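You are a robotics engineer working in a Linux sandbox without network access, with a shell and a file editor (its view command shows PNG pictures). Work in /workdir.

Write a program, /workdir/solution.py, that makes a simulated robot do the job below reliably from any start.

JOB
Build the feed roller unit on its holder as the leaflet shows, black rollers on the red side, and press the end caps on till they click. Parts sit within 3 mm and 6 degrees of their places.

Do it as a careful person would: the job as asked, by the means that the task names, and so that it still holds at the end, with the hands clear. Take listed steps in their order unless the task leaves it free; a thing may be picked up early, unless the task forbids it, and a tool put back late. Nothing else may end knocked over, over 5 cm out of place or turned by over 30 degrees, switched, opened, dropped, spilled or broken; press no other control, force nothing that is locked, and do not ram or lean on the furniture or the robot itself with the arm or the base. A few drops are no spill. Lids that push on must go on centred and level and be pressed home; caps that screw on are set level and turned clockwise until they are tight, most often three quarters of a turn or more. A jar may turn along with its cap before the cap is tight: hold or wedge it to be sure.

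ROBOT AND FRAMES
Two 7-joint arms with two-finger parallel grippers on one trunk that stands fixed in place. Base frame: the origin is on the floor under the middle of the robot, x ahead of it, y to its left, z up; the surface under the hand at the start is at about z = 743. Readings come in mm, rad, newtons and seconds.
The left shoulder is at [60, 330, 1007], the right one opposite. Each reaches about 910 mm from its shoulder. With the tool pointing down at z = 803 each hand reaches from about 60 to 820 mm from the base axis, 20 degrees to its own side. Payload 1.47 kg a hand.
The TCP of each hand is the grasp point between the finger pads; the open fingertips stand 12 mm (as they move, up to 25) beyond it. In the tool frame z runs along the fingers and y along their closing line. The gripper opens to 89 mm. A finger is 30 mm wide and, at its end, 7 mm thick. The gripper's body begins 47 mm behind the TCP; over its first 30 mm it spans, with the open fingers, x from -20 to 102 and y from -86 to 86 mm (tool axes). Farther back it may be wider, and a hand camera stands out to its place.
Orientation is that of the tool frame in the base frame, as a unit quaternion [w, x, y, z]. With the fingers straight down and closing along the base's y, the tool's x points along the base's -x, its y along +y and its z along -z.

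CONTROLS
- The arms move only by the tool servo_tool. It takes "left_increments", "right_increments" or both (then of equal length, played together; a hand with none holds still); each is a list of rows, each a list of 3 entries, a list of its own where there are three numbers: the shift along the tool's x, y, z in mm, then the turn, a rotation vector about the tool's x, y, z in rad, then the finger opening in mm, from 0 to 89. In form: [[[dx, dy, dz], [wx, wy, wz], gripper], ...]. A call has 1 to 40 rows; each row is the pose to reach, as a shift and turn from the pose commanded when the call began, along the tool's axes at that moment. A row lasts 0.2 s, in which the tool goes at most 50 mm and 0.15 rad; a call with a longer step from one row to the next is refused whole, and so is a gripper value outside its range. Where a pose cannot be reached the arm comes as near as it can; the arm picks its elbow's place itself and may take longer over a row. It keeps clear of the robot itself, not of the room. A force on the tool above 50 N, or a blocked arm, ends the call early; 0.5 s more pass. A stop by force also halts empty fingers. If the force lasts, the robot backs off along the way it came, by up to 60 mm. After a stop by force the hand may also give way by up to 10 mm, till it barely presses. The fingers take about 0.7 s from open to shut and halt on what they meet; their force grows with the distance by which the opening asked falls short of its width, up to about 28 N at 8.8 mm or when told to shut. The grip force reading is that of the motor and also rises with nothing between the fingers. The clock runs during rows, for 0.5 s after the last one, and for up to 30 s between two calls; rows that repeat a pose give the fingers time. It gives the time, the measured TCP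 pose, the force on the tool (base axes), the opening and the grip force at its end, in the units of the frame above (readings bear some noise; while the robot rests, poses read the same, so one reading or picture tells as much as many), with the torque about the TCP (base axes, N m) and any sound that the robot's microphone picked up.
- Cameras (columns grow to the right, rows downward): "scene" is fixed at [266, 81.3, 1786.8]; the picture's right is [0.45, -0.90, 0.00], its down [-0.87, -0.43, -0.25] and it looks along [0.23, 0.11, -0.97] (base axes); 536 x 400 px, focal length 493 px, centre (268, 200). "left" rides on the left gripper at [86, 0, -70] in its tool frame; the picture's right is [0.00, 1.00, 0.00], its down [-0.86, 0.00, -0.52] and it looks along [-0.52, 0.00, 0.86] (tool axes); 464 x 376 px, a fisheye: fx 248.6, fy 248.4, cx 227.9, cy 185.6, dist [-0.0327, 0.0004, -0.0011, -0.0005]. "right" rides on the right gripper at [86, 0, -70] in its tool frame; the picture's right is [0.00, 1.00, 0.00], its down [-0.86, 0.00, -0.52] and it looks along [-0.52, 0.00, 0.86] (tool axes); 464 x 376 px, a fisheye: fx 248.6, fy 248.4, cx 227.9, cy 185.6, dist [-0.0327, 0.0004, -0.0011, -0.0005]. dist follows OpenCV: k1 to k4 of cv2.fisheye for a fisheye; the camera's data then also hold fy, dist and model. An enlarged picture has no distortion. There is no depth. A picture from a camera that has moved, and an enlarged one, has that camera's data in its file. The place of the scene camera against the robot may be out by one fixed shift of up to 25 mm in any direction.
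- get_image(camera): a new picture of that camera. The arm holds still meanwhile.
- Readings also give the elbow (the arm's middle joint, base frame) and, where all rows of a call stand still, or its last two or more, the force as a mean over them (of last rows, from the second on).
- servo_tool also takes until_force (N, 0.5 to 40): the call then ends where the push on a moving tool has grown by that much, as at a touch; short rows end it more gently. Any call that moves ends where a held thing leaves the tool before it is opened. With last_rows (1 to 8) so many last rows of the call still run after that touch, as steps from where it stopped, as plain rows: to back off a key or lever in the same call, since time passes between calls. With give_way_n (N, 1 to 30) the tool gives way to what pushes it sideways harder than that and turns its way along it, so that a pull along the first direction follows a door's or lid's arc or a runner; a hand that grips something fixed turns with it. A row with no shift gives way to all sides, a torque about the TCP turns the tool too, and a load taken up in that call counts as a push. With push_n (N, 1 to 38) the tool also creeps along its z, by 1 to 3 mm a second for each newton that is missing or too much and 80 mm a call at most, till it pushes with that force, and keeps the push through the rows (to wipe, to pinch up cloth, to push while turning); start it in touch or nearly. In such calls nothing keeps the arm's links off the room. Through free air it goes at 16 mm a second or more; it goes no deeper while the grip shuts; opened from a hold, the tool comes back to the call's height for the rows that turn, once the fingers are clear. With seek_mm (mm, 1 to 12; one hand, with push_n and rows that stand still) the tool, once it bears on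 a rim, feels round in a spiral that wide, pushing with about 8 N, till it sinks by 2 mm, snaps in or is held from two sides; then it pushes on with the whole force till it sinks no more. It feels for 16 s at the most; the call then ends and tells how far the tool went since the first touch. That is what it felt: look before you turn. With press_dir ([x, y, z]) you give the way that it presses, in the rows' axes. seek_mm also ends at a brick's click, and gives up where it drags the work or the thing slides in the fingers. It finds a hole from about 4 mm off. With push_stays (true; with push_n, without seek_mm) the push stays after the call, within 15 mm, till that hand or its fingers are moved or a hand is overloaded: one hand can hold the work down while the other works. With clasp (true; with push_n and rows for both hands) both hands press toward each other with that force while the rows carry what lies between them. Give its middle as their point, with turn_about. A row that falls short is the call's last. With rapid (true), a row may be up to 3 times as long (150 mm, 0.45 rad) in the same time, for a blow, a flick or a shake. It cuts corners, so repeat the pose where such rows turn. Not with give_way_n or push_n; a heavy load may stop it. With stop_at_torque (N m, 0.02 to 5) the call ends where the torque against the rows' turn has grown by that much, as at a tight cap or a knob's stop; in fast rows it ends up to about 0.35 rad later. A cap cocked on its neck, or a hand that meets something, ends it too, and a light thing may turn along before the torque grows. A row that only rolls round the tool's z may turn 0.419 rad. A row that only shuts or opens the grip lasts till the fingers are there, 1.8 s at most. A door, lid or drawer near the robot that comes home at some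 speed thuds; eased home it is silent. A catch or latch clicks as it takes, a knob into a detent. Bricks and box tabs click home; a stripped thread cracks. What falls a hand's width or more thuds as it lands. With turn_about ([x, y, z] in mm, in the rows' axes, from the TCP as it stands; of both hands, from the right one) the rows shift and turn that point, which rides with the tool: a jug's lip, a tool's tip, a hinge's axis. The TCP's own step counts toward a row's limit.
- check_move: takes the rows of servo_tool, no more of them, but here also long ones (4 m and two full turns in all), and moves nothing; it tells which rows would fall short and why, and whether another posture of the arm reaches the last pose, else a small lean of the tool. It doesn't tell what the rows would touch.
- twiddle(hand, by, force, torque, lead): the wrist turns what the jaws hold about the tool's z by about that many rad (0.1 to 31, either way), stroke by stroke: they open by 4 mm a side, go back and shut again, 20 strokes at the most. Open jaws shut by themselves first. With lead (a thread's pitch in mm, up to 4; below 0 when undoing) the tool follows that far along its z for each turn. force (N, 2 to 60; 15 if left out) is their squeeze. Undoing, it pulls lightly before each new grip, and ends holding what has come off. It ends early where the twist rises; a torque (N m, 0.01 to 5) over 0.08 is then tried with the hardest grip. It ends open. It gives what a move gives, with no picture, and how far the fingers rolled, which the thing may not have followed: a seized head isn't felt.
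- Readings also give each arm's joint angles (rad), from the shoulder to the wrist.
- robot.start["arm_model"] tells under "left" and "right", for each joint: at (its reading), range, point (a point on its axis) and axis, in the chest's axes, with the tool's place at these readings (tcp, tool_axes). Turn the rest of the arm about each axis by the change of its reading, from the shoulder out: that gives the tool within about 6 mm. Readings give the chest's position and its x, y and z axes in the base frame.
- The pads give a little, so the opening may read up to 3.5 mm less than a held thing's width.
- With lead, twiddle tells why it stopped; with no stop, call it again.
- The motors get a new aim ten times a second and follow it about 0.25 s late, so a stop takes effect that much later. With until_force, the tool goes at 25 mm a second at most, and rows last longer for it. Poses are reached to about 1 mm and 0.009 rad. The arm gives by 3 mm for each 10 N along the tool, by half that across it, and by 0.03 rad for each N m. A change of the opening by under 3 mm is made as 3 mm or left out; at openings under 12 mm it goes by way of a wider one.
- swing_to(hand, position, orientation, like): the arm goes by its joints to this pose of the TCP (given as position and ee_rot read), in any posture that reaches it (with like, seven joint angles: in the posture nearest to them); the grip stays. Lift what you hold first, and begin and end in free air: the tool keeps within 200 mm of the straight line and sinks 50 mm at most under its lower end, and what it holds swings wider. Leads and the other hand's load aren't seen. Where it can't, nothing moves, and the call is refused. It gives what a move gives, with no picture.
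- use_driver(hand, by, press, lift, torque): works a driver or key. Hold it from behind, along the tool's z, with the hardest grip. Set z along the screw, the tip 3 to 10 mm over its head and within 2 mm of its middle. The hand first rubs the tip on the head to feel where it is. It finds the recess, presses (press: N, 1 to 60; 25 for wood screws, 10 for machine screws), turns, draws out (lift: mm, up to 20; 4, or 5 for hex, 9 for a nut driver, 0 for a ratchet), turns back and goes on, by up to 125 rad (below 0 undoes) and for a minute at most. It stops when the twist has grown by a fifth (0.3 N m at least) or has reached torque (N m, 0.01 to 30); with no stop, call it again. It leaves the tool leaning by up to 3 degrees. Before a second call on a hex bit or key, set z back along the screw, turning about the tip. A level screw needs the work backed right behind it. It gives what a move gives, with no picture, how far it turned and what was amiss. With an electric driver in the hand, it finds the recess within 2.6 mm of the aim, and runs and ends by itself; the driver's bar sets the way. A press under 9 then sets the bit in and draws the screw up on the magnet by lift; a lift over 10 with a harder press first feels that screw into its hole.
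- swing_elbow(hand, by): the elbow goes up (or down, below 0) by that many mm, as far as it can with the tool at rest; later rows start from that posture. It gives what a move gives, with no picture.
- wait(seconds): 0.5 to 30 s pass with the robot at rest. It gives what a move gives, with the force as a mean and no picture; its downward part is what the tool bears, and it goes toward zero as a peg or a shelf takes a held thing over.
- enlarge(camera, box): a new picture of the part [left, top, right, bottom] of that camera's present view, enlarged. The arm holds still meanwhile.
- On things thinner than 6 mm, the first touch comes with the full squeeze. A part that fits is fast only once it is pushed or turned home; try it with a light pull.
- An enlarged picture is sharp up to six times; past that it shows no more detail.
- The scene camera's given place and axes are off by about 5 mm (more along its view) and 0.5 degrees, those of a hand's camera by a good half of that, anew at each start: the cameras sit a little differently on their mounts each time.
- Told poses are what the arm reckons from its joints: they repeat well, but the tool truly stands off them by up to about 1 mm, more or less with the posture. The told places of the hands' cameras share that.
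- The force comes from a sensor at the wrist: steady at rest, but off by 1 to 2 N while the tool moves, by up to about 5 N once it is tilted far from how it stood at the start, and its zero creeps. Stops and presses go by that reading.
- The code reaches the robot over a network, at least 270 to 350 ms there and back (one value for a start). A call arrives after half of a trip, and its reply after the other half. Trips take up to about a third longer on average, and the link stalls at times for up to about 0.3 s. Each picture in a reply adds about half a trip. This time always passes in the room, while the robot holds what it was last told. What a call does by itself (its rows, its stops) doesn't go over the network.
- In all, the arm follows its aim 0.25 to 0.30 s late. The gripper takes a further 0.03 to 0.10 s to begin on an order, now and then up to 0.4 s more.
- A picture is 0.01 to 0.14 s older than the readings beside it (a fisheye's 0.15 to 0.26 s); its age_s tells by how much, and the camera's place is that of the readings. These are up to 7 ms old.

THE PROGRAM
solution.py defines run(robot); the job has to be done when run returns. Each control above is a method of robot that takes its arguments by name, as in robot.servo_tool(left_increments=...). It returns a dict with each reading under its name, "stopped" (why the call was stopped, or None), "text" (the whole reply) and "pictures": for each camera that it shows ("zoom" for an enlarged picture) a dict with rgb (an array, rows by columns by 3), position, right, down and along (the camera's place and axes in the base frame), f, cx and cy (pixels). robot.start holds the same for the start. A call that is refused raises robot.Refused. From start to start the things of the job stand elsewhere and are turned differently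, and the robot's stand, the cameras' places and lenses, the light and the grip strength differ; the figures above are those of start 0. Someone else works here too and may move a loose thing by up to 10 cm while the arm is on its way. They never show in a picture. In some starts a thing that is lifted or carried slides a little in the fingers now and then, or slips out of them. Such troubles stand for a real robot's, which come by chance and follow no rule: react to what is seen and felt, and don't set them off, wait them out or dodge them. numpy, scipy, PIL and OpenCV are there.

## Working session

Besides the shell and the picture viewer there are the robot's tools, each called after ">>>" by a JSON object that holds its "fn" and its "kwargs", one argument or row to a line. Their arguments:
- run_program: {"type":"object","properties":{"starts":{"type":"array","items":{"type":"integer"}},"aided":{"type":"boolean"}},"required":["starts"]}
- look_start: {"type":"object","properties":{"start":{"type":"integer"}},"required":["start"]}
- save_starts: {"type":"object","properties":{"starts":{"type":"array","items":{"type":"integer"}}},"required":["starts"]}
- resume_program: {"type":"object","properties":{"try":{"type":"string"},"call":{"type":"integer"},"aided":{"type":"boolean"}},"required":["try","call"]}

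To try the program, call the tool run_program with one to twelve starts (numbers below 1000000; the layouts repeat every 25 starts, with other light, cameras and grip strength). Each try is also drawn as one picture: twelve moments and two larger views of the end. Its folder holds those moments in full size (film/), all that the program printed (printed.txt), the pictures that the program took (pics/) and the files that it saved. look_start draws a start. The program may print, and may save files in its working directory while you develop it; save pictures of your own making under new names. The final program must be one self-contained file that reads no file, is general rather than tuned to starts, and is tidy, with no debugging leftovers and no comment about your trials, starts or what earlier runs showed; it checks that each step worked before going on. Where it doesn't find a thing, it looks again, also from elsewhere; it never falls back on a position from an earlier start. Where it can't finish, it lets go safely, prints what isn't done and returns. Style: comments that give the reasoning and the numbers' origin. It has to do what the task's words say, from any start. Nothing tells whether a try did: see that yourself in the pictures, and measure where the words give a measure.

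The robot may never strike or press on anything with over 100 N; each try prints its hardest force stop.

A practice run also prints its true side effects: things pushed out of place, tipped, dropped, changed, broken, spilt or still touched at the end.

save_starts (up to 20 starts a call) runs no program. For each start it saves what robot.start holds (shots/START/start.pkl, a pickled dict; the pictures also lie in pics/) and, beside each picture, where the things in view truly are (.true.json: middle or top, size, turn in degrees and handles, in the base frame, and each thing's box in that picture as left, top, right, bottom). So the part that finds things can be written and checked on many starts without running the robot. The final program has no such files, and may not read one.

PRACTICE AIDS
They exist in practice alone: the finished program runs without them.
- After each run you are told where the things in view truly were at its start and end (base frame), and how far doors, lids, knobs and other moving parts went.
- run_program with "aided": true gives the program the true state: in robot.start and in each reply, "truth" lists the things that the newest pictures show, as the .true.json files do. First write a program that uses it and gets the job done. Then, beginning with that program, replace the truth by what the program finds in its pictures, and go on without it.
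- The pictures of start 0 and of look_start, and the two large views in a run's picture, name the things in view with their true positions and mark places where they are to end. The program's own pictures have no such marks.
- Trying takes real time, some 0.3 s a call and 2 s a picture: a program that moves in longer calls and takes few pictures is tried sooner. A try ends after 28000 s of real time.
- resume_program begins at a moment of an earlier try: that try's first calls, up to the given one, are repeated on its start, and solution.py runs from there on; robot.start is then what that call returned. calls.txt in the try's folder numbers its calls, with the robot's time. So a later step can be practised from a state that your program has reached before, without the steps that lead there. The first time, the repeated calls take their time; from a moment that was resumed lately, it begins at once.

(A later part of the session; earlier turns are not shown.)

```bash
cd /workdir && cat src/a_head.py src/b_vision.py src/c_arm.py
```

```text
"""Builds the feed roller unit on its holder."""
import re
from contextlib import suppress
from copy import copy
from functools import cached_property

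import cv2
import numpy as np
from scipy.ndimage import map_coordinates
from scipy.optimize import least_squares
from scipy.spatial import cKDTree
from scipy.spatial.transform import Rotation


# --------------------------------------------------------------------------------------
# Geometry and pictures
# --------------------------------------------------------------------------------------

UP = np.array([0.0, 0.0, 1.0])


def unit(v):
    return v / np.maximum(np.linalg.norm(v, axis=-1, keepdims=True), 1e-9)


def wrap(angle):
    return (angle + np.pi) % (2 * np.pi) - np.pi


def heading(v):
    return np.arctan2(v[1], v[0])


def turn(vector):
    return Rotation.from_rotvec(vector).as_matrix()


def turn_z(angle):
    c, s = np.cos(angle), np.sin(angle)
    return np.array([[c, -s, 0.0], [s, c, 0.0], [0.0, 0.0, 1.0]])


class Pose:
    """A place and three axes (the columns of R)."""

    def __init__(self, p=(0.0, 0.0, 0.0), R=None):
        self.p = np.array(p, float)
        self.R = np.eye(3) if R is None else R

    def __call__(self, points):
        return np.asarray(points, float) @ self.R.T + self.p

    def __mul__(self, other):
        return Pose(self(other.p), self.R @ other.R)

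    def inverse(self):
        return Pose(-self.p @ self.R, self.R.T)

    def local(self, points):
        return (np.asarray(points, float) - self.p) @ self.R

    def moved(self, shift):
        return Pose(self.p + shift, self.R)

    def nudged(self, change):
        """Shifted by change[:3] and turned by change[3:] about its own place, in outer axes."""
        return Pose(self.p + change[:3], turn(change[3:]) @ self.R)

    def tilt(self):
        return np.arccos(np.clip(self.R[2, 2], -1, 1))


class Picture:
    """A picture with its camera; `mount` corrects the told place of that camera."""

    def __init__(self, data, mount=None):
        self.told = Pose(data["position"], np.column_stack([data["right"], data["down"], data["along"]]))
        self.eye = self.told * mount if mount else self.told
        self.rgb = np.asarray(data["rgb"])
        self.size = np.array(self.rgb.shape[1::-1])
        self.f = np.array([data["f"], data.get("fy", data["f"])])
        # The told centre counts from the picture's corner, array indices from a pixel's middle.
        self.centre = np.array([data["cx"], data["cy"]]) - 0.5
        self.dist = data["dist"] if data.get("model") == "fisheye" else None

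    def _stretch(self, angle):
        return 1 + sum(k * angle ** (2 * i + 2) for i, k in enumerate(self.dist))

    def project(self, points, eye=None):
        q = (eye or self.eye).local(points)
        if self.dist is None:
            return self.centre + self.f * q[..., :2] / np.maximum(q[..., 2:], 1e-3)
        angle = np.arctan2(np.linalg.norm(q[..., :2], axis=-1, keepdims=True), q[..., 2:])
        angle = np.minimum(angle, 1.5)
        return self.centre + self.f * unit(q[..., :2]) * angle * self._stretch(angle)

    def rays(self, pixels):
        q = (np.asarray(pixels, float) - self.centre) / self.f
        ahead = np.ones_like(q[..., :1])
        if self.dist is not None:
            angle = bent = np.linalg.norm(q, axis=-1, keepdims=True)
            for _ in range(5):
                angle = bent / self._stretch(angle)
            q, ahead = unit(q) * np.sin(angle), np.cos(angle)
        return unit(np.concatenate([q, ahead], -1)) @ self.eye.R.T

    def on_plane(self, pixels, point, normal=UP):
        rays = self.rays(pixels)
        return self.eye.p + rays * ((point - self.eye.p) @ normal / (rays @ normal))[..., None]

    def scale(self, point):
        """Pixels for each mm at that point."""
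        return self.f[0] / self.eye.local(point)[2]

    def inside(self, pixels, margin=2):
        return np.all((pixels >= margin) & (pixels <= self.size - 1 - margin), -1)

    def colours(self, points):
        """The colours seen at those points; NaN outside the picture."""
        pixels = self.project(points)
        at = np.clip(np.round(pixels), 0, self.size - 1).astype(int)
        return np.where(self.inside(pixels, 0)[..., None], self.rgb[at[..., 1], at[..., 0]], np.nan)

    @cached_property
    def edges(self):
        """Sub-pixel edge points and their normals, from the colour channel that shows each best."""
        # The square root evens out the contrast between dark and bright parts.
        smooth = cv2.GaussianBlur(np.sqrt(self.rgb.astype(np.float32) + 12) * 22, (0, 0), 1.1)
        gx, gy = (cv2.Sobel(smooth, cv2.CV_32F, i, 1 - i) for i in (1, 0))
        best = np.argmax(gx ** 2 + gy ** 2, 2)[..., None]
        gx, gy = (np.take_along_axis(g, best, 2)[..., 0] for g in (gx, gy))
        strength = np.hypot(gx, gy)
        # Most of a picture is plain, so a low quantile of the slope measures its grain.
        grain = max(np.percentile(strength, 35), 2.0)
        rows, cols = np.nonzero(cv2.Canny((8 * gx).astype(np.int16), (8 * gy).astype(np.int16),
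                                          8 * 2.4 * grain, 8 * 4.2 * grain, L2gradient=True))
        normals = unit(np.column_stack([gx[rows, cols], gy[rows, cols]]).astype(float))
        points = np.column_stack([cols, rows]).astype(float)
        before, at, after = (map_coordinates(strength, (points + s * normals).T[::-1], order=1)
                             for s in (-1, 0, 1))
        peak = np.clip(0.5 * (after - before) / np.maximum(2 * at - before - after, 1e-3), -0.7, 0.7)
        return points + peak[:, None] * normals, normals

    @cached_property
    def edge_tree(self):
        return cKDTree(self.edges[0])

    @cached_property
    def edge_gaps(self):
        """For each of 12 directions, the distance of each pixel to an edge that runs that way."""
        points, normals = self.edges
        at = np.clip(np.round(points), 0, self.size - 1).astype(int)
        gaps = []
        for angle in np.arange(12) * np.pi / 12:
            alike = np.abs(normals @ [np.cos(angle), np.sin(angle)]) > np.cos(np.radians(18))
            blank = np.ones(self.size[::-1], np.uint8)
            blank[at[alike, 1], at[alike, 0]] = 0
            gaps.append(np.minimum(cv2.distanceTransform(blank, cv2.DIST_L2, 3), 50))
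        return gaps

    def draw(self, outline, pose):
        """Pixels and normals of an outline (points and tangents in a thing's own frame)."""
        pixels = self.project(pose(outline[:, :3]))
        along = unit(self.project(pose(outline[:, :3] + 0.05 * outline[:, 3:])) - pixels)
        return pixels, np.column_stack([-along[:, 1], along[:, 0]])

    def pair(self, pixels, normals, gate):
        """For each drawn point the nearest edge point that runs the same way, and whether there is one."""
        points, edge_normals = self.edges
        if len(points) < 30 or not len(pixels):
            return pixels, np.zeros(len(pixels), bool)
        gap, index = self.edge_tree.query(pixels, k=20)
        gap[np.abs(np.einsum("nkd,nd->nk", edge_normals[index], normals)) < np.cos(np.radians(25))] = np.inf
        found = points[index[np.arange(len(index)), gap.argmin(1)]]
        across = np.abs(np.sum((found - pixels) * normals, 1))
        return found, (gap.min(1) < gate + 1) & (across < gate)

    def search(self, outline, pose, reach, slack=2.0, count=1):
        """Pixel shifts (up to `reach`) that lay the outline on edges, each with its share of support."""
        pixels, normals = self.draw(outline, pose)
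        n = int(min(reach, self.size.max()))
        votes = np.zeros((2 * n + 1, 2 * n + 1), np.float32)
        bins = np.round(np.arctan2(normals[:, 1], normals[:, 0]) * 12 / np.pi).astype(int) % 12
        near = {b: np.exp(-0.5 * (self.edge_gaps[b] / np.float32(slack)) ** 2) for b in set(bins)}
        for (x, y), b in zip(np.round(pixels).astype(int), bins):
            x0, y0 = max(x - n, 0), max(y - n, 0)
            x1, y1 = min(x + n + 1, self.size[0]), min(y + n + 1, self.size[1])
            if x1 > x0 and y1 > y0:
                votes[y0 - y + n:y1 - y + n, x0 - x + n:x1 - x + n] += near[b][y0:y1, x0:x1]
        peaks = []
        for _ in range(count):
            _, top, _, where = cv2.minMaxLoc(votes)
            peaks.append((np.array(where) - n, top / max(len(pixels), 1)))
            cv2.circle(votes, where, int(2 * slack) + 1, 0, -1)
        return peaks


def fit(pictures, shape, pose, freedom, gate=4.0):
    """Moves a shape till its outline lies on the pictures' edges. Gives its pose and its support.

    `shape(eye)` is the outline seen from a place in the thing's own frame. Each row of `freedom`
    is a way in which the pose may change (shift and turn), as large as that change is likely to be.
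    The support is the share of the outline that ends within 1.2 px of an edge.
    """
    freedom = np.asarray(freedom, float)
    amounts = np.zeros(len(freedom))
    support = 0.0
    for width in (gate, gate, 0.7 * gate, 0.5 * gate, 2.0, 1.5, 1.2):
        now = pose.nudged(amounts @ freedom)
        slopes, misses, hits, total = [np.eye(len(freedom))], [-amounts], 0, 0
        for picture in pictures:
            outline = shape(now.local(picture.eye.p))
            pixels, normals = picture.draw(outline, now)
            found, good = picture.pair(pixels, normals, width)
            hits += good.sum()
            # An outline that is mostly out of view must not pass on a few points.
            total += max(picture.inside(pixels).sum(), 0.6 * len(pixels))
            miss = np.sum((found - pixels) * normals, 1)[good]
            weight = 1 / np.sqrt(1 + (2.5 * miss / width) ** 2)
            moved = [picture.project(now.nudged(1e-3 * way)(outline[good, :3])) for way in freedom]
            slopes.append(weight[:, None] * np.column_stack(
                [1e3 * np.sum((m - pixels[good]) * normals[good], 1) for m in moved]))
            misses.append(weight * miss)
        support = hits / max(total, 1)
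        amounts += np.linalg.lstsq(np.vstack(slopes), np.concatenate(misses), rcond=None)[0]
    return pose.nudged(amounts @ freedom), support


def locate(picture, shape, guesses, freedom, reach, slack=2.0, tries=3):
    """Looks for a shape within `reach` mm of each guessed pose, at the guess's height, and fits it."""
    starts = []
    for guess in guesses:
        outline = shape(guess.local(picture.eye.p))
        if len(outline) < 8:
            continue
        middle = guess(outline[:, :3].mean(0))
        for shift, share in picture.search(outline, guess, reach * abs(picture.scale(middle)), slack, tries):
            starts.append((share, guess.moved(picture.on_plane(picture.project(middle) + shift, middle) - middle)))
    starts.sort(key=lambda start: -start[0])
    fits = [fit([picture], shape, start, freedom, 2 * slack) for _, start in starts[:tries]]
    return max(fits, key=lambda result: result[1], default=(guesses[0], 0.0))


def shifts(size, *ways):
    return [np.r_[size * np.asarray(way, float), 0, 0, 0] for way in ways]


def turns(size, *axes):
    return [np.r_[0, 0, 0, size * np.asarray(axis, float)] for axis in axes]


SLIDE = shifts(10, (1, 0, 0), (0, 1, 0))


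def circle(radius, z, x=0.0, count=36):
    a = (np.arange(count) + 0.5) * 2 * np.pi / count
    c, s = np.cos(a), np.sin(a)
    return np.column_stack([x + radius * c, radius * s, np.full(count, z), -s, c, 0 * a])


def line(a, b, count):
    a, b = np.asarray(a, float), np.asarray(b, float)
    points = a + ((np.arange(count) + 0.5) / count)[:, None] * (b - a)
    return np.hstack([points, np.tile(unit(b - a), (count, 1))])


def rectangle(x0, x1, y0, y1, z, step):
    corners = np.array([(x0, y0, z), (x1, y0, z), (x1, y1, z), (x0, y1, z)], float)
    return np.vstack([line(a, b, int(np.linalg.norm(b - a) / step) + 1)
                      for a, b in zip(corners, np.roll(corners, -1, 0))])


# --------------------------------------------------------------------------------------
# Arms
# --------------------------------------------------------------------------------------
# A stance of the tool is (x, y, z, azimuth, lean). The azimuth is the side on which the hand's
# camera stands; the lean tips the fingers toward that side. The pads stay upright at any lean,
# so a leaning hand still holds a part upright, and it reaches up to 140 mm farther.

# From arm_model: shoulder to wrist when stretched, and the wrist's place behind and beside the TCP.
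ARM_LENGTH, WRIST_BEHIND, WRIST_BESIDE = 648.9, 247.0, 76.0
# The last joint turns 175 degrees either way from "camera outward"; the elbow's swing uses up 35.
MAX_TWIST = np.radians(140)
# With more slack than this the wrist is within 230 mm of the shoulder, and the elbow sinks.
CRAMPED = 420.0


class Trouble(Exception):
    """Something did not work out, but may at another try."""


class GiveUp(Exception):
    """The job cannot be finished."""


def tool_pose(stance):
    c, s = np.cos(stance[4]), np.sin(stance[4])
    return Pose(stance[:3], turn_z(stance[3]) @ np.array([[c, 0, s], [0, -1, 0], [s, 0, -c]]))


def stance_for(point, in_tool, azimuth, lean):
    """The stance that brings a point of the tool frame to a point of the room."""
    axes = tool_pose([0, 0, 0, azimuth, lean]).R
    return np.r_[point - axes @ np.asarray(in_tool, float), azimuth, lean]


def raised(stance, height):
    return stance + [0, 0, height, 0, 0]


def finger_length(opening):
    """Fingertips beyond the TCP: they swing on 57 mm links, from 25 mm at 16 mm open to 12 at 89."""
    return np.sqrt(57.0 ** 2 - ((opening - 16) / 2) ** 2) - 32.0


def hand_boxes(inner, outer):
    """The hand as boxes (x0, x1, |y|0, |y|1, z0, z1), its fingers anywhere between two openings.

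    Sizes are from the robot's description and from side views of the gripper.
    """
    tip, a, b = finger_length(inner), inner / 2, outer / 2
    return np.array([
        (-15, 15, a, b + 7, tip - 13, tip),  # fingertips
        (-15, 15, a, b + 14, tip - 42, tip - 12),  # fingers
        (-17, 17, a, b + 21, tip - 56, tip - 41),  # hinges
        (-17, 17, a, b + 39, tip - 66, tip - 54),  # links
        (-17, 17, a, 57 + 0.34 * outer, -100, tip - 64),  # knuckles
        (-34, 34, 0, 56, -160, -47),  # body
        (-59, -33, 0, 20, -128, -84),  # box on its back
        (33, 85, 0, 10, -135, -82),  # camera strut
        (72, 116, 0, 18, -102, -60),  # camera
        (-50, 50, 0, 55, -300, -160),  # flange and wrist
    ], float)


class Arm:
    def __init__(self, cell, side):
        self.cell, self.side = cell, side
        self.sign = 1 if side == "left" else -1
        self.shoulder = np.add(cell.readings["chest position"], [60.0, 330.0 * self.sign, 0.0])
        self.opening = 89.0
        self.lens = Picture(cell.call("get_image", camera=side)["pictures"][side])
        self.told_mount = self.pose.inverse() * self.lens.told
        self.sent = Pose()  # all moves asked for, summed up
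        self.mount = Pose()  # correction of the told camera, found by calibration
        self.holder = None  # the holder's pose as this arm's joints reckon it

    def reading(self, name):
        return np.array(self.cell.readings[f"{self.side}_{name}"], float)

    @property
    def pose(self):
        return Pose(self.reading("position"), Rotation.from_quat(np.roll(self.reading("ee_rot"), -1)).as_matrix())

    @property
    def stance(self):
        pose = self.pose
        azimuth = heading(pose.R[:, 1]) + np.pi / 2
        # The last joint tells on which side of its stop the hand is, and so which way it can turn.
        about = heading(pose.p - self.reading("elbow")) + self.sign * self.reading("joint angles")[6]
        return np.r_[pose.p, about + wrap(azimuth - about), np.arctan2(pose.R[2, 0], -pose.R[2, 2])]

    def outward(self, point):
        return heading(point[:2] - self.shoulder[:2])

    def unwound(self, stance):
        out = self.outward(stance)
        return np.r_[stance[:3], out + wrap(stance[3] - out), stance[4]]

    def wrist(self, stance):
        pose = tool_pose(stance)
        on_axis = pose([0, 0, -WRIST_BEHIND])
        back = self.shoulder - on_axis
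        return on_axis + WRIST_BESIDE * unit(back - (back @ pose.R[:, 2]) * pose.R[:, 2])

    def slack(self, stance):
        """How much farther the arm could stretch."""
        return ARM_LENGTH - np.linalg.norm(self.wrist(stance) - self.shoulder)

    def reaches(self, stance, slack=14.0):
        return self.slack(stance) > slack and abs(wrap(stance[3] - self.outward(stance))) < MAX_TWIST

    def within_reach(self, stance):
        """The stance, drawn level toward the shoulder as far as is needed to reach it."""
        stance = np.array(stance, float)
        for _ in range(4):
            stance[:2] += max(4.0 - self.slack(stance), 0) * unit(self.shoulder[:2] - stance[:2])
        return stance

    def is_at(self, stance):
        miss = self.pose.inverse() * tool_pose(stance)
        return np.linalg.norm(miss.p) < 3 and Rotation.from_matrix(miss.R).magnitude() < 0.03

    def holds(self, kind):
        """The pads give, so a held part reads up to 3.5 mm too narrow; empty fingers shut right up."""
        return self.opening == 0 and -4.5 < self.reading("width") - kind.width < 2

    def boxes(self):
        width = float(self.reading("width"))
        return hand_boxes(*sorted([width, self.opening or width]))

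    def wound_up(self):
        """Over many moves the upper arm rolls away, which lowers the elbow and eats up the wrist's range."""
        return abs(self.reading("joint angles")[2]) > 0.9

    def unwind(self, stance):
        """Swings to the stance with the elbow on top."""
        out = self.outward(stance)
        quaternion = np.roll(Rotation.from_matrix(tool_pose(stance).R).as_quat(), 1)
        self.cell.call("swing_to", hand=self.side, position=stance[:3].tolist(), orientation=quaternion.tolist(),
                       like=[float(q) for q in (-self.sign * out, 0, 0, 2, 0, 1.2, self.sign * (stance[3] - out))])

    def path(self, stances, step=45.0):
        """One stance for each row: straight legs that start and end gently, so no corner is cut."""
        rows = []
        for a, b in zip(stances, stances[1:]):
            length = max(np.linalg.norm(b[:3] - a[:3]) / step, np.linalg.norm(b[3:] - a[3:]) / 0.135)
            speeds = np.ones(max(int(np.ceil(length)), 1))
            if step > 10 and length > 0.3:
                speeds = np.r_[0.4, np.ones(int(np.ceil(max(length - 0.8, 0)))), 0.4]
            rows += [self.within_reach(a + (b - a) * t) for t in np.cumsum(speeds) / speeds.sum()]
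        return rows

    def play(self, stances, **options):
        """Runs the rows, in as many calls as they need. Tells whether all of them ran.

        The rows count from the measured pose, so each call also makes up for what the last fell short.
        """
        stances = list(stances)
        while stances:
            start, rows, last = self.pose.inverse(), [], Pose()
            while stances and len(rows) < 40 and Rotation.from_matrix(last.R).magnitude() < 2.8:
                step = last.inverse() * start * tool_pose(stances[0])
                twist = Rotation.from_matrix(step.R).as_rotvec()
                # A row may go 50 mm and 0.15 rad; a longer step is split.
                parts = np.ceil(max(np.linalg.norm(step.p) / 49, np.linalg.norm(twist) / 0.145, 1))
                if parts == 1:
                    stances.pop(0)
                last = last * Pose(step.p / parts, turn(twist / parts))
                rows.append([last.p.tolist(), Rotation.from_matrix(last.R).as_rotvec().tolist(), float(self.opening)])
            self.sent = self.sent * last
            if self.cell.call("servo_tool", **{f"{self.side}_increments": rows}, **options)["stopped"]:
                return False
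        return True

    def move(self, *stances, step=45.0, settle=0, **options):
        rows = self.path([self.stance] + [self.unwound(s) for s in stances], step)
        return self.play(rows + rows[-1:] * settle, **options)

    def rise(self, height, step=20.0):
        return self.move(raised(self.stance, height), step=step)

    def retrace(self, mark):
        """Takes back all that was asked since `sent` read `mark`: a bent arm springs back without scraping."""
        back = self.sent.inverse() * mark
        twist = Rotation.from_matrix(back.R).as_rotvec()
        rows = [[(t * back.p).tolist(), (t * twist).tolist(), float(self.opening)] for t in np.linspace(0.1, 1, 10)]
        self.cell.call("servo_tool", **{f"{self.side}_increments": rows})

    def grip(self, opening):
        self.opening = opening
        self.cell.call("servo_tool", **{f"{self.side}_increments": [[[0, 0, 0], [0, 0, 0], float(opening)]] * 2})
        return float(self.reading("width"))

    def snapshot(self):
        return Picture(self.cell.call("get_image", camera=self.side)["pictures"][self.side], self.mount)

    def zoom(self, points, margin):
        """An enlarged picture of those points and `margin` mm around them."""
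        eye = self.pose * self.told_mount * self.mount
        around = margin * np.array([eye.R[:, 0], -eye.R[:, 0], eye.R[:, 1], -eye.R[:, 1]])
        pixels = self.lens.project((np.atleast_2d(points)[:, None] + around).reshape(-1, 3), eye)
        # A box under a sixth of the picture's width shows no more detail.
        half = np.clip(np.ptp(pixels, axis=0).max() / 2, self.lens.size[0] / 12, self.lens.size[1] / 2 - 1)
        middle = np.clip((pixels.min(0) + pixels.max(0)) / 2, half + 0.5, self.lens.size - half - 0.5)
        box = np.r_[middle - half, middle + half].tolist()
        return Picture(self.cell.call("enlarge", camera=self.side, box=box)["pictures"]["zoom"], self.mount)


class Cell:
    """The link to the robot, with its newest readings."""

    def __init__(self, robot):
        self.robot = robot
        self.readings = dict(robot.start)
        self.replies = []  # dev
        self.clicks = 0
        self.arms = [Arm(self, "left"), Arm(self, "right")]

    def call(self, control, **arguments):
        try:
            reply = getattr(self.robot, control)(**arguments)
        except self.robot.Refused as refusal:
            raise Trouble(f"{control} was refused: {refusal}") from refusal
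        self.readings.update(reply)
        self.replies.append(reply["text"])  # dev
        self.clicks += bool(re.search(r"heard:.*(snap|click)", reply["text"]))
        return reply
```

```bash
cd /workdir && cat src/d_parts.py src/e_find.py
```

```text
# --------------------------------------------------------------------------------------
# The things (sizes in mm, measured in calibrated close-ups)
# --------------------------------------------------------------------------------------
# The holder's frame lies in the middle of its top; x points to the red side, y to the red label.
HOLDER_HEIGHT, SHAFT_X = 26.0, 20.0
LABEL = np.array([38.0, 28.6, 0.0])
HOLDER_OUTLINE = np.vstack([rectangle(-75, 75, -40, 40, 0, 5), rectangle(5.8, 70.2, 19.9, 37.3, 0, 2.5),
                            circle(4.4, -1.6, SHAFT_X, 20), circle(4.4, -1.6, -SHAFT_X, 20)])
HOLDER_CORNERS = np.array([(x, y, 0) for x in (-75, 75) for y in (-40, 40)], float)


def holder_shape(_eye):
    return HOLDER_OUTLINE


def block_points(length, width, height):
    """Points over the top and the sides of a block, as obstacles (x, y, z, radius)."""
    x, y = length / 2, width / 2
    rings = [rectangle(-x, x, -y, y, z, step) for z, step in ((height, 2.5), (height / 2, 8))]
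    rings += [rectangle(-x + d, x - d, -y + d, y - d, height, 12) for d in np.arange(12, y, 12)]
    return np.vstack(rings)[:, :4] * [1, 1, 1, 0]


class Kind:
    """A sort of thing. Its own frame lies in the middle of its underside, z up.

    `bands` says how its top looks: (from radius, to radius, colour, least share of that colour).
    """

    is_rod = False
    freedom = SLIDE

    def __init__(self, name, count, width, height, bands):
        self.name, self.count, self.bands = name, count, bands
        self.length, self.width, self.height = width, width, height

    def top_shape(self, eye):
        """The outline without the lower part of a rod, which a rack or other parts hide."""
        outline = self.shape(eye)
        return outline[outline[:, 2] > self.height - 25]

    def held_shape(self, eye):
        """The outline without the upper part of a rod, which the hand hides."""
        outline = self.shape(eye)
        return outline[outline[:, 2] < 30]

    def guesses(self, spot):
        """The poses that it may have when its bands are seen around that spot."""
        return [Pose(spot - self.height * UP)]


class Turned(Kind):
    """A round part, given by the (radius, height) of its rims from the bottom up."""

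    def __init__(self, name, count, profile, bands=(), bore=True, toothed=False):
        self.profile = np.array(profile, float)
        super().__init__(name, count, 2 * self.profile[:, 0].max(), self.profile[-1, 1], bands)
        # Every bore is 9.4 mm wide, with a 1 mm chamfer.
        self.bore = np.array([(4.7, self.height - 1.05), (5.7, self.height)]) if bore else None
        rims = ([] if toothed else list(profile)) + (list(self.bore) if bore else [])
        self.rims = np.vstack([circle(r, z, count=int(22 + 2 * r)) for r, z in rims])
        self.is_rod = self.height > 3 * self.width
        if self.is_rod:
            self.bulk = np.array([(0, 0, z, self.width / 2) for z in np.arange(self.height - 4, 0, -5)])
        else:
            self.bulk = np.vstack([circle(self.width / 2, z, count=int(0.7 * self.width))
                                   for z in (self.height, self.height / 2)])[:, :4] * [1, 1, 1, 0]

    def shape(self, eye):
        outline = [self.rims]
        for (r0, z0), (r1, z1) in zip(self.profile, self.profile[1:]):
            if r0 == r1 and self.is_rod and np.hypot(*eye[:2]) > 2 * r0:
                for side in (-1, 1):
                    flank = turn_z(heading(eye) + side * np.arccos(r0 / np.hypot(*eye[:2])))[:, 0] * r0
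                    outline.append(line(flank + z0 * UP, flank + z1 * UP, int(3 + (z1 - z0) / 5)))
        outline = np.vstack(outline)
        # A point is hidden if the line of sight passes through the part.
        along = outline[:, None, :3] + unit(eye - outline[:, :3])[:, None] * np.geomspace(0.4, 60, 14)[:, None]
        r, z = np.hypot(along[..., 0], along[..., 1]), along[..., 2]
        solid = (z > 0) & (z < self.height) & (r < np.interp(z, *self.profile.T[::-1]) - 0.03)
        if self.bore is not None:
            solid &= r > np.interp(z, *self.bore.T[::-1]) + 0.03
        return outline[~solid.any(1)]


class Block(Kind):
    """A rectangular thing; its bands lie around a point `mark_x` along its length."""
    freedom = SLIDE + turns(0.05, UP)

    def __init__(self, name, count, size, bands, mark_x=0.0, marks=()):
        super().__init__(name, count, size[1], size[2], bands)
        self.length, self.mark_x = size[0], mark_x
        self.outline = np.vstack([rectangle(-size[0] / 2, size[0] / 2, -size[1] / 2, size[1] / 2, size[2], 4), *marks])
        self.bulk = block_points(*size)

    def shape(self, _eye):
        return self.outline

    def guesses(self, spot):
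        angles = np.radians(np.arange(0, 360 if self.mark_x else 180, 4))
        return [Pose(spot - turn_z(a) @ [self.mark_x, 0, self.height], turn_z(a)) for a in angles]


PILLAR_X = 54.0
STEEL = Turned("short steel spacer", 4, [(7.5, 0.4), (7.5, 9.4), (6.9, 10)],
               [(0, 3.5, "hollow", 0.7), (5.2, 7.2, "grey", 0.55), (9.5, 12, "mat", 0.5)])
BRASS = Turned("long brass spacer", 2, [(7.5, 0.4), (7.5, 17.4), (6.9, 18)],
               [(0, 3.5, "hollow", 0.7), (5.2, 7.2, "gold", 0.6), (9.5, 12, "mat", 0.4)])
WHITE = Turned("white roller", 2, [(19.5, 1.1), (19.5, 20.9), (18.3, 22)],
               [(7, 12, "grey", 0.8), (13, 18, "white", 0.8), (22, 25, "mat", 0.3)])
BLACK = Turned("black roller", 2, [(19.5, 2.2), (19.5, 19.7), (18.4, 20.9), (12.7, 21.1), (12, 22)],
               [(7, 11, "grey", 0.75), (14, 18.5, "dark", 0.7), (22, 25, "mat", 0.3)])
YELLOW = Turned("yellow gear", 1, [(22, 0), (22, 12)],
                [(7, 13, "gold", 0.8), (16, 19.5, "gold", 0.8), (24, 27, "mat", 0.3)], toothed=True)
BLUE = Turned("blue wheel", 1, [(14, 0), (14, 12)], [(6.5, 12.5, "blue", 0.8), (16, 19, "mat", 0.35)], toothed=True)
CAP = Turned("end cap", 2, [(8, 0.5), (8, 11.8), (5, 14.3)], [(0, 7, "red", 0.75), (10.5, 13, "mat", 0.4)], bore=False)
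SHAFT = Turned("shaft", 2, [(3.5, 0), (4.5, 1), (4.5, 138.5), (3.5, 139.1), (3.5, 147), (2.5, 148.1)], bore=False)
PILLAR = Turned("pillar", 2, [(2.4, 0), (3.5, 1.1), (3.5, 8.9), (6, 9), (6, 91.7), (3.5, 92), (3.5, 99.6),
                              (2.4, 100.7)], bore=False)
PLATE = Block("bearing plate", 2, (132, 26, 12), [(6.3, 8, "gold", 0.5), (9.7, 12.3, "grey", 0.7)], SHAFT_X,
              [circle(r, 12, side * x, 24) for r, x in ((8.5, SHAFT_X), (5.85, SHAFT_X), (4.85, PILLAR_X))
               for side in (-1, 1)])
RACK = Block("rack", 2, (100, 60, 34), [(0, 27, "white", 0.7), (61, 66, "mat", 0.35)])
ON_THE_MAT = (STEEL, BRASS, WHITE, BLACK, YELLOW, BLUE, CAP, PLATE, RACK)
# A rack holds a shaft and a pillar, this far from its middle and with their feet this high.
RACK_X, RACK_FLOOR = 24.0, 12.0
HOLDER = Block("holder", 1, (150, 80, HOLDER_HEIGHT), ())
HOLDER.bulk = np.vstack([HOLDER.bulk] + [block_points(22, 24, 8) + [x, 0, 0, 0] for x in (-86, 86)])  # its lugs
# The leaflet is an A3 board that leans back by 25 degrees.
LEAFLET = Kind("leaflet", 1, 420.0, 272.0, ())
LEAFLET.bulk = np.array([(x, -up * np.sin(0.42), up * np.cos(0.42), 8)
                         for x in np.linspace(-210, 210, 25) for up in np.linspace(0, 300, 18)])


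# How high above a part's underside the fingers take it: flat parts by the fingertips' lower corner,
# clear of the mat; rods by the middle of the pads, with the rod's top clear of the palm.
GRIP_HEIGHT = {STEEL: 2.5, CAP: 2.5, PLATE: 3, YELLOW: 3, BLUE: 3, BRASS: 6, WHITE: 7, BLACK: 7,
               SHAFT: 112, PILLAR: 78}
HOLE_DEPTH, PIN_LENGTH = 20.0, 9.0
TIP_Z = SHAFT.height - HOLE_DEPTH


class Seat:
    """Where a part ends in the holder's frame, and how far it slides down to get there."""

    def __init__(self, step, kind, x, z, travel):
        self.kind, self.x, self.z, self.travel = kind, x, z, travel
        self.name = f"step {step}: {kind.name}" + (" on the red side" if x > 0 else " on the plain side" if x else "")

    def pose(self, holder):
        return holder * Pose([self.x, 0, self.z])


def leaflet_seats():
    """The leaflet's steps 2 to 12. Of each pair, the first part goes on the red side."""
    seats, z = [Seat(2, SHAFT, x, -HOLE_DEPTH, HOLE_DEPTH) for x in (SHAFT_X, -SHAFT_X)], 0.0
    for step, kinds in enumerate(([PLATE], [STEEL, STEEL], [BLACK, WHITE], [BRASS, BRASS], [BLACK, WHITE],
                                  [STEEL, STEEL], [PILLAR, PILLAR], [PLATE], [YELLOW, BLUE], [CAP, CAP]), 3):
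        if PILLAR in kinds:
            seats += [Seat(step, PILLAR, x, PLATE.height - PIN_LENGTH, PIN_LENGTH) for x in (PILLAR_X, -PILLAR_X)]
            z = PLATE.height + PILLAR.height - 2 * PIN_LENGTH  # the top plate rests on the pillars
        else:
            places = [0.0] if PLATE in kinds else [SHAFT_X, -SHAFT_X]
            seats += [Seat(step, kind, x, z, TIP_Z - z) for kind, x in zip(kinds, places)]
            z += kinds[0].height
    return seats


# --------------------------------------------------------------------------------------
# Finding things
# --------------------------------------------------------------------------------------

def blobs(picture, mask, height):
    """Middle, direction, length and width of each patch of a mask, taken to lie at that height."""
    contours, _ = cv2.findContours(mask.astype(np.uint8), cv2.RETR_LIST, cv2.CHAIN_APPROX_NONE)
    for contour in contours:
        if len(contour) >= 12 and picture.rays(contour[:, 0])[:, 2].max() < -0.15:
            points = picture.on_plane(contour[:, 0], height * UP)
            middle, (a, b), angle = cv2.minAreaRect(points[:, :2].astype(np.float32))
            yield np.r_[middle, height], np.radians(angle + 90 * (a < b)), max(a, b), min(a, b)


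def holder_in(picture, height):
    """The holder's pose and its support, starting from red patches the size of its label (64 x 17 mm)."""
    red, green, blue = np.moveaxis(picture.rgb.astype(float), 2, 0)
    mask = (red > 1.4 * green) & (red > 1.25 * blue) & (red > 45)
    results = [(None, 0.0)]
    # The table's height and the camera's are each uncertain by some 10 mm.
    for level in (height, height - 12, height + 12):
        for middle, angle, length, width in blobs(picture, mask, level):
            if 45 < length < 85 and 9 < width < 28:
                guesses = [Pose(middle - axes @ LABEL, axes) for axes in (turn_z(angle), turn_z(angle + np.pi))]
                results.append(locate(picture, holder_shape, guesses, SLIDE + shifts(5, UP) + turns(0.05, UP), 8, 2.5))
    return max(results, key=lambda result: result[1])


def calibrate(pictures, poses):
    """The error of a hand camera's mount, and the holder's pose, from several views of the holder.

    Only the true mount makes views from different sides and leans agree on one place.
    """
    pairs = []
    for picture, pose in zip(pictures, poses):
        pixels, normals = picture.draw(HOLDER_OUTLINE, pose)
        found, good = picture.pair(pixels, normals, 1.5)
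        pairs.append((picture, HOLDER_OUTLINE[good, :3], found[good], normals[good]))
    first = Pose(poses[0].p, turn_z(heading(poses[0].R[:, 0])))
    # Likely sizes: the holder is level; the mount is off by some 3 mm and 0.3 degrees.
    likely = np.array([50, 50, 50, 0.002, 0.002, 1, 3, 3, 3, 0.005, 0.005, 0.005])

    def misses(x):
        holder, mount = first.nudged(x[:6]), Pose().nudged(x[6:])
        return np.concatenate([
            np.sum((picture.project(holder(points), picture.told * mount) - found) * normals, 1)
            / picture.scale(holder.p) for picture, points, found, normals in pairs] + [x / likely])

    result = least_squares(misses, np.zeros(12), x_scale=likely)
    holder = first.nudged(result.x[:6] * [1, 1, 1, 0, 0, 1])
    return Pose().nudged(result.x[6:]), holder, np.sqrt(np.mean(result.fun[:-12] ** 2))


def colour_masks(picture):
    """Sorts the pixels by colour. Brightness is judged against the mat, since the exposure varies."""
    red, green, blue = np.moveaxis(cv2.GaussianBlur(picture.rgb.astype(np.float32), (0, 0), 0.8) + 4, 2, 0)
    mat = (green > 1.13 * red) & (green > 1.03 * blue) & (blue > 0.62 * green)
    level = np.median(green[mat]) if mat.mean() > 0.02 else 130.0
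    top, low = np.max([red, green, blue], 0), np.min([red, green, blue], 0)
    plain = (top < 1.35 * low) & ~mat
    return {"mat": mat,
            "grey": plain & (red > 0.55 * level),
            "white": plain & (red > 0.95 * level),
            "dark": (top < 0.85 * level) & (top < 1.35 * low + 8) & ~mat,
            "hollow": mat | (red < 0.7 * level),
            "gold": (red > 1.3 * blue) & (green > 1.2 * blue) & (red > 0.95 * green) & (red < 1.75 * green),
            "red": (red > 1.45 * green) & (red > 1.35 * blue) & (green < 1.4 * blue),
            "blue": (blue > 1.45 * red) & (blue > 1.2 * green)}


def ring_kernel(inner, outer):
    n = int(outer) + 1
    radius = np.hypot(*np.mgrid[-n:n + 1, -n:n + 1])
    kernel = ((radius >= inner) & (radius <= outer)).astype(np.float32)
    return kernel / kernel.sum()


def colour_spots(picture, masks, kind, middle, span):
    """Places within `span` of a point of the mat where the colours around match a kind's top."""
    pitch = 1.5 if kind is RACK else 0.6
    steps = np.arange(-span - kind.bands[-1][1], span + kind.bands[-1][1], pitch)
    grid = middle + np.dstack([*np.meshgrid(steps, steps), np.full((len(steps),) * 2, kind.height)])
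    pixels = picture.project(grid).astype(np.float32)
    score, enough = 0, True
    for inner, outer, colour, least in kind.bands:
        plan = cv2.remap(masks[colour].astype(np.float32), pixels, None, cv2.INTER_LINEAR)
        share = cv2.filter2D(plan, -1, ring_kernel(inner / pitch, outer / pitch), borderType=cv2.BORDER_CONSTANT)
        score, enough = score + share * (0.3 if colour == "mat" else 1), enough & (share >= least)
    score = (score * enough).astype(np.float32)
    for _ in range(6):
        _, top, _, (col, row) = cv2.minMaxLoc(score)
        if top <= 0:
            return
        yield grid[row, col]
        cv2.circle(score, (col, row), int(0.7 * kind.width / pitch), 0, -1)


class Thing:
    def __init__(self, kind, pose, support=1.0):
        self.kind, self.pose, self.support = kind, pose, support

    def bulk(self):
        return np.column_stack([self.pose(self.kind.bulk[:, :3]), self.kind.bulk[:, 3]])


# Parts of one colour show few of their edges; a rack is so plain that other things half match it.
LEAST_SUPPORT = {WHITE: 0.35, YELLOW: 0.3, BLUE: 0.3, CAP: 0.4, RACK: 0.75}


def detect(picture, kinds, middle, span):
    """Things of these kinds that stand on the mat near a point: proposed by colour, confirmed by outline."""
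    masks, found = colour_masks(picture), []
    for kind in kinds:
        for spot in colour_spots(picture, masks, kind, middle, span):
            pose, support = locate(picture, kind.shape, kind.guesses(spot), kind.freedom, 25 if kind is RACK else 3)
            if support > LEAST_SUPPORT.get(kind, 0.5):
                found.append(Thing(kind, pose, support))
    return sorted(found, key=lambda thing: -thing.support)


def mat_evidence(pictures, points):
    """For each point: 1 if some picture shows mat there, -1 if all show something else, 0 if unseen."""
    mat = seen = False
    for picture in pictures:
        pixels = picture.project(points).astype(np.float32)
        layers = np.dstack([colour_masks(picture)["mat"], picture.rgb.max(2) > 12]).astype(np.uint8)
        shown = cv2.remap(layers, pixels, None, cv2.INTER_NEAREST) > 0
        mat, seen = mat | shown[..., 0], seen | shown[..., 1]
    return np.where(mat, 1.0, -1.0 * seen).astype(np.float32)


def find_leaflet(pictures, holder):
    """The middle of the leaflet's lower edge: a gap of its width in the mat behind the holder."""
    pitch, border, depth = 3.0, 8, 20
    pattern = np.ones((depth + border, int(LEAFLET.width / pitch) + 2 * border), np.float32)
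    pattern[:depth, border:-border] = -0.5
    x, y = np.meshgrid(np.arange(-450, 450, pitch), np.arange(-420, -60, pitch))
    grid = np.dstack([x, y, np.full(x.shape, -HOLDER_HEIGHT)])
    evidence, results = mat_evidence(pictures, holder(grid)), []
    for angle in np.radians(np.arange(-20, 21)):
        turned = (grid @ turn_z(angle).T - grid[0, 0])[..., :2] / pitch
        plan = cv2.remap(evidence, turned.astype(np.float32), None, cv2.INTER_LINEAR)
        _, top, _, (col, row) = cv2.minMaxLoc(cv2.matchTemplate(plan, pattern, cv2.TM_CCORR))
        foot = Pose(turn_z(angle) @ grid[row + depth, col + pattern.shape[1] // 2], turn_z(angle))
        results.append((holder * foot, top / np.abs(pattern).sum()))
    return max(results, key=lambda result: result[1])
```

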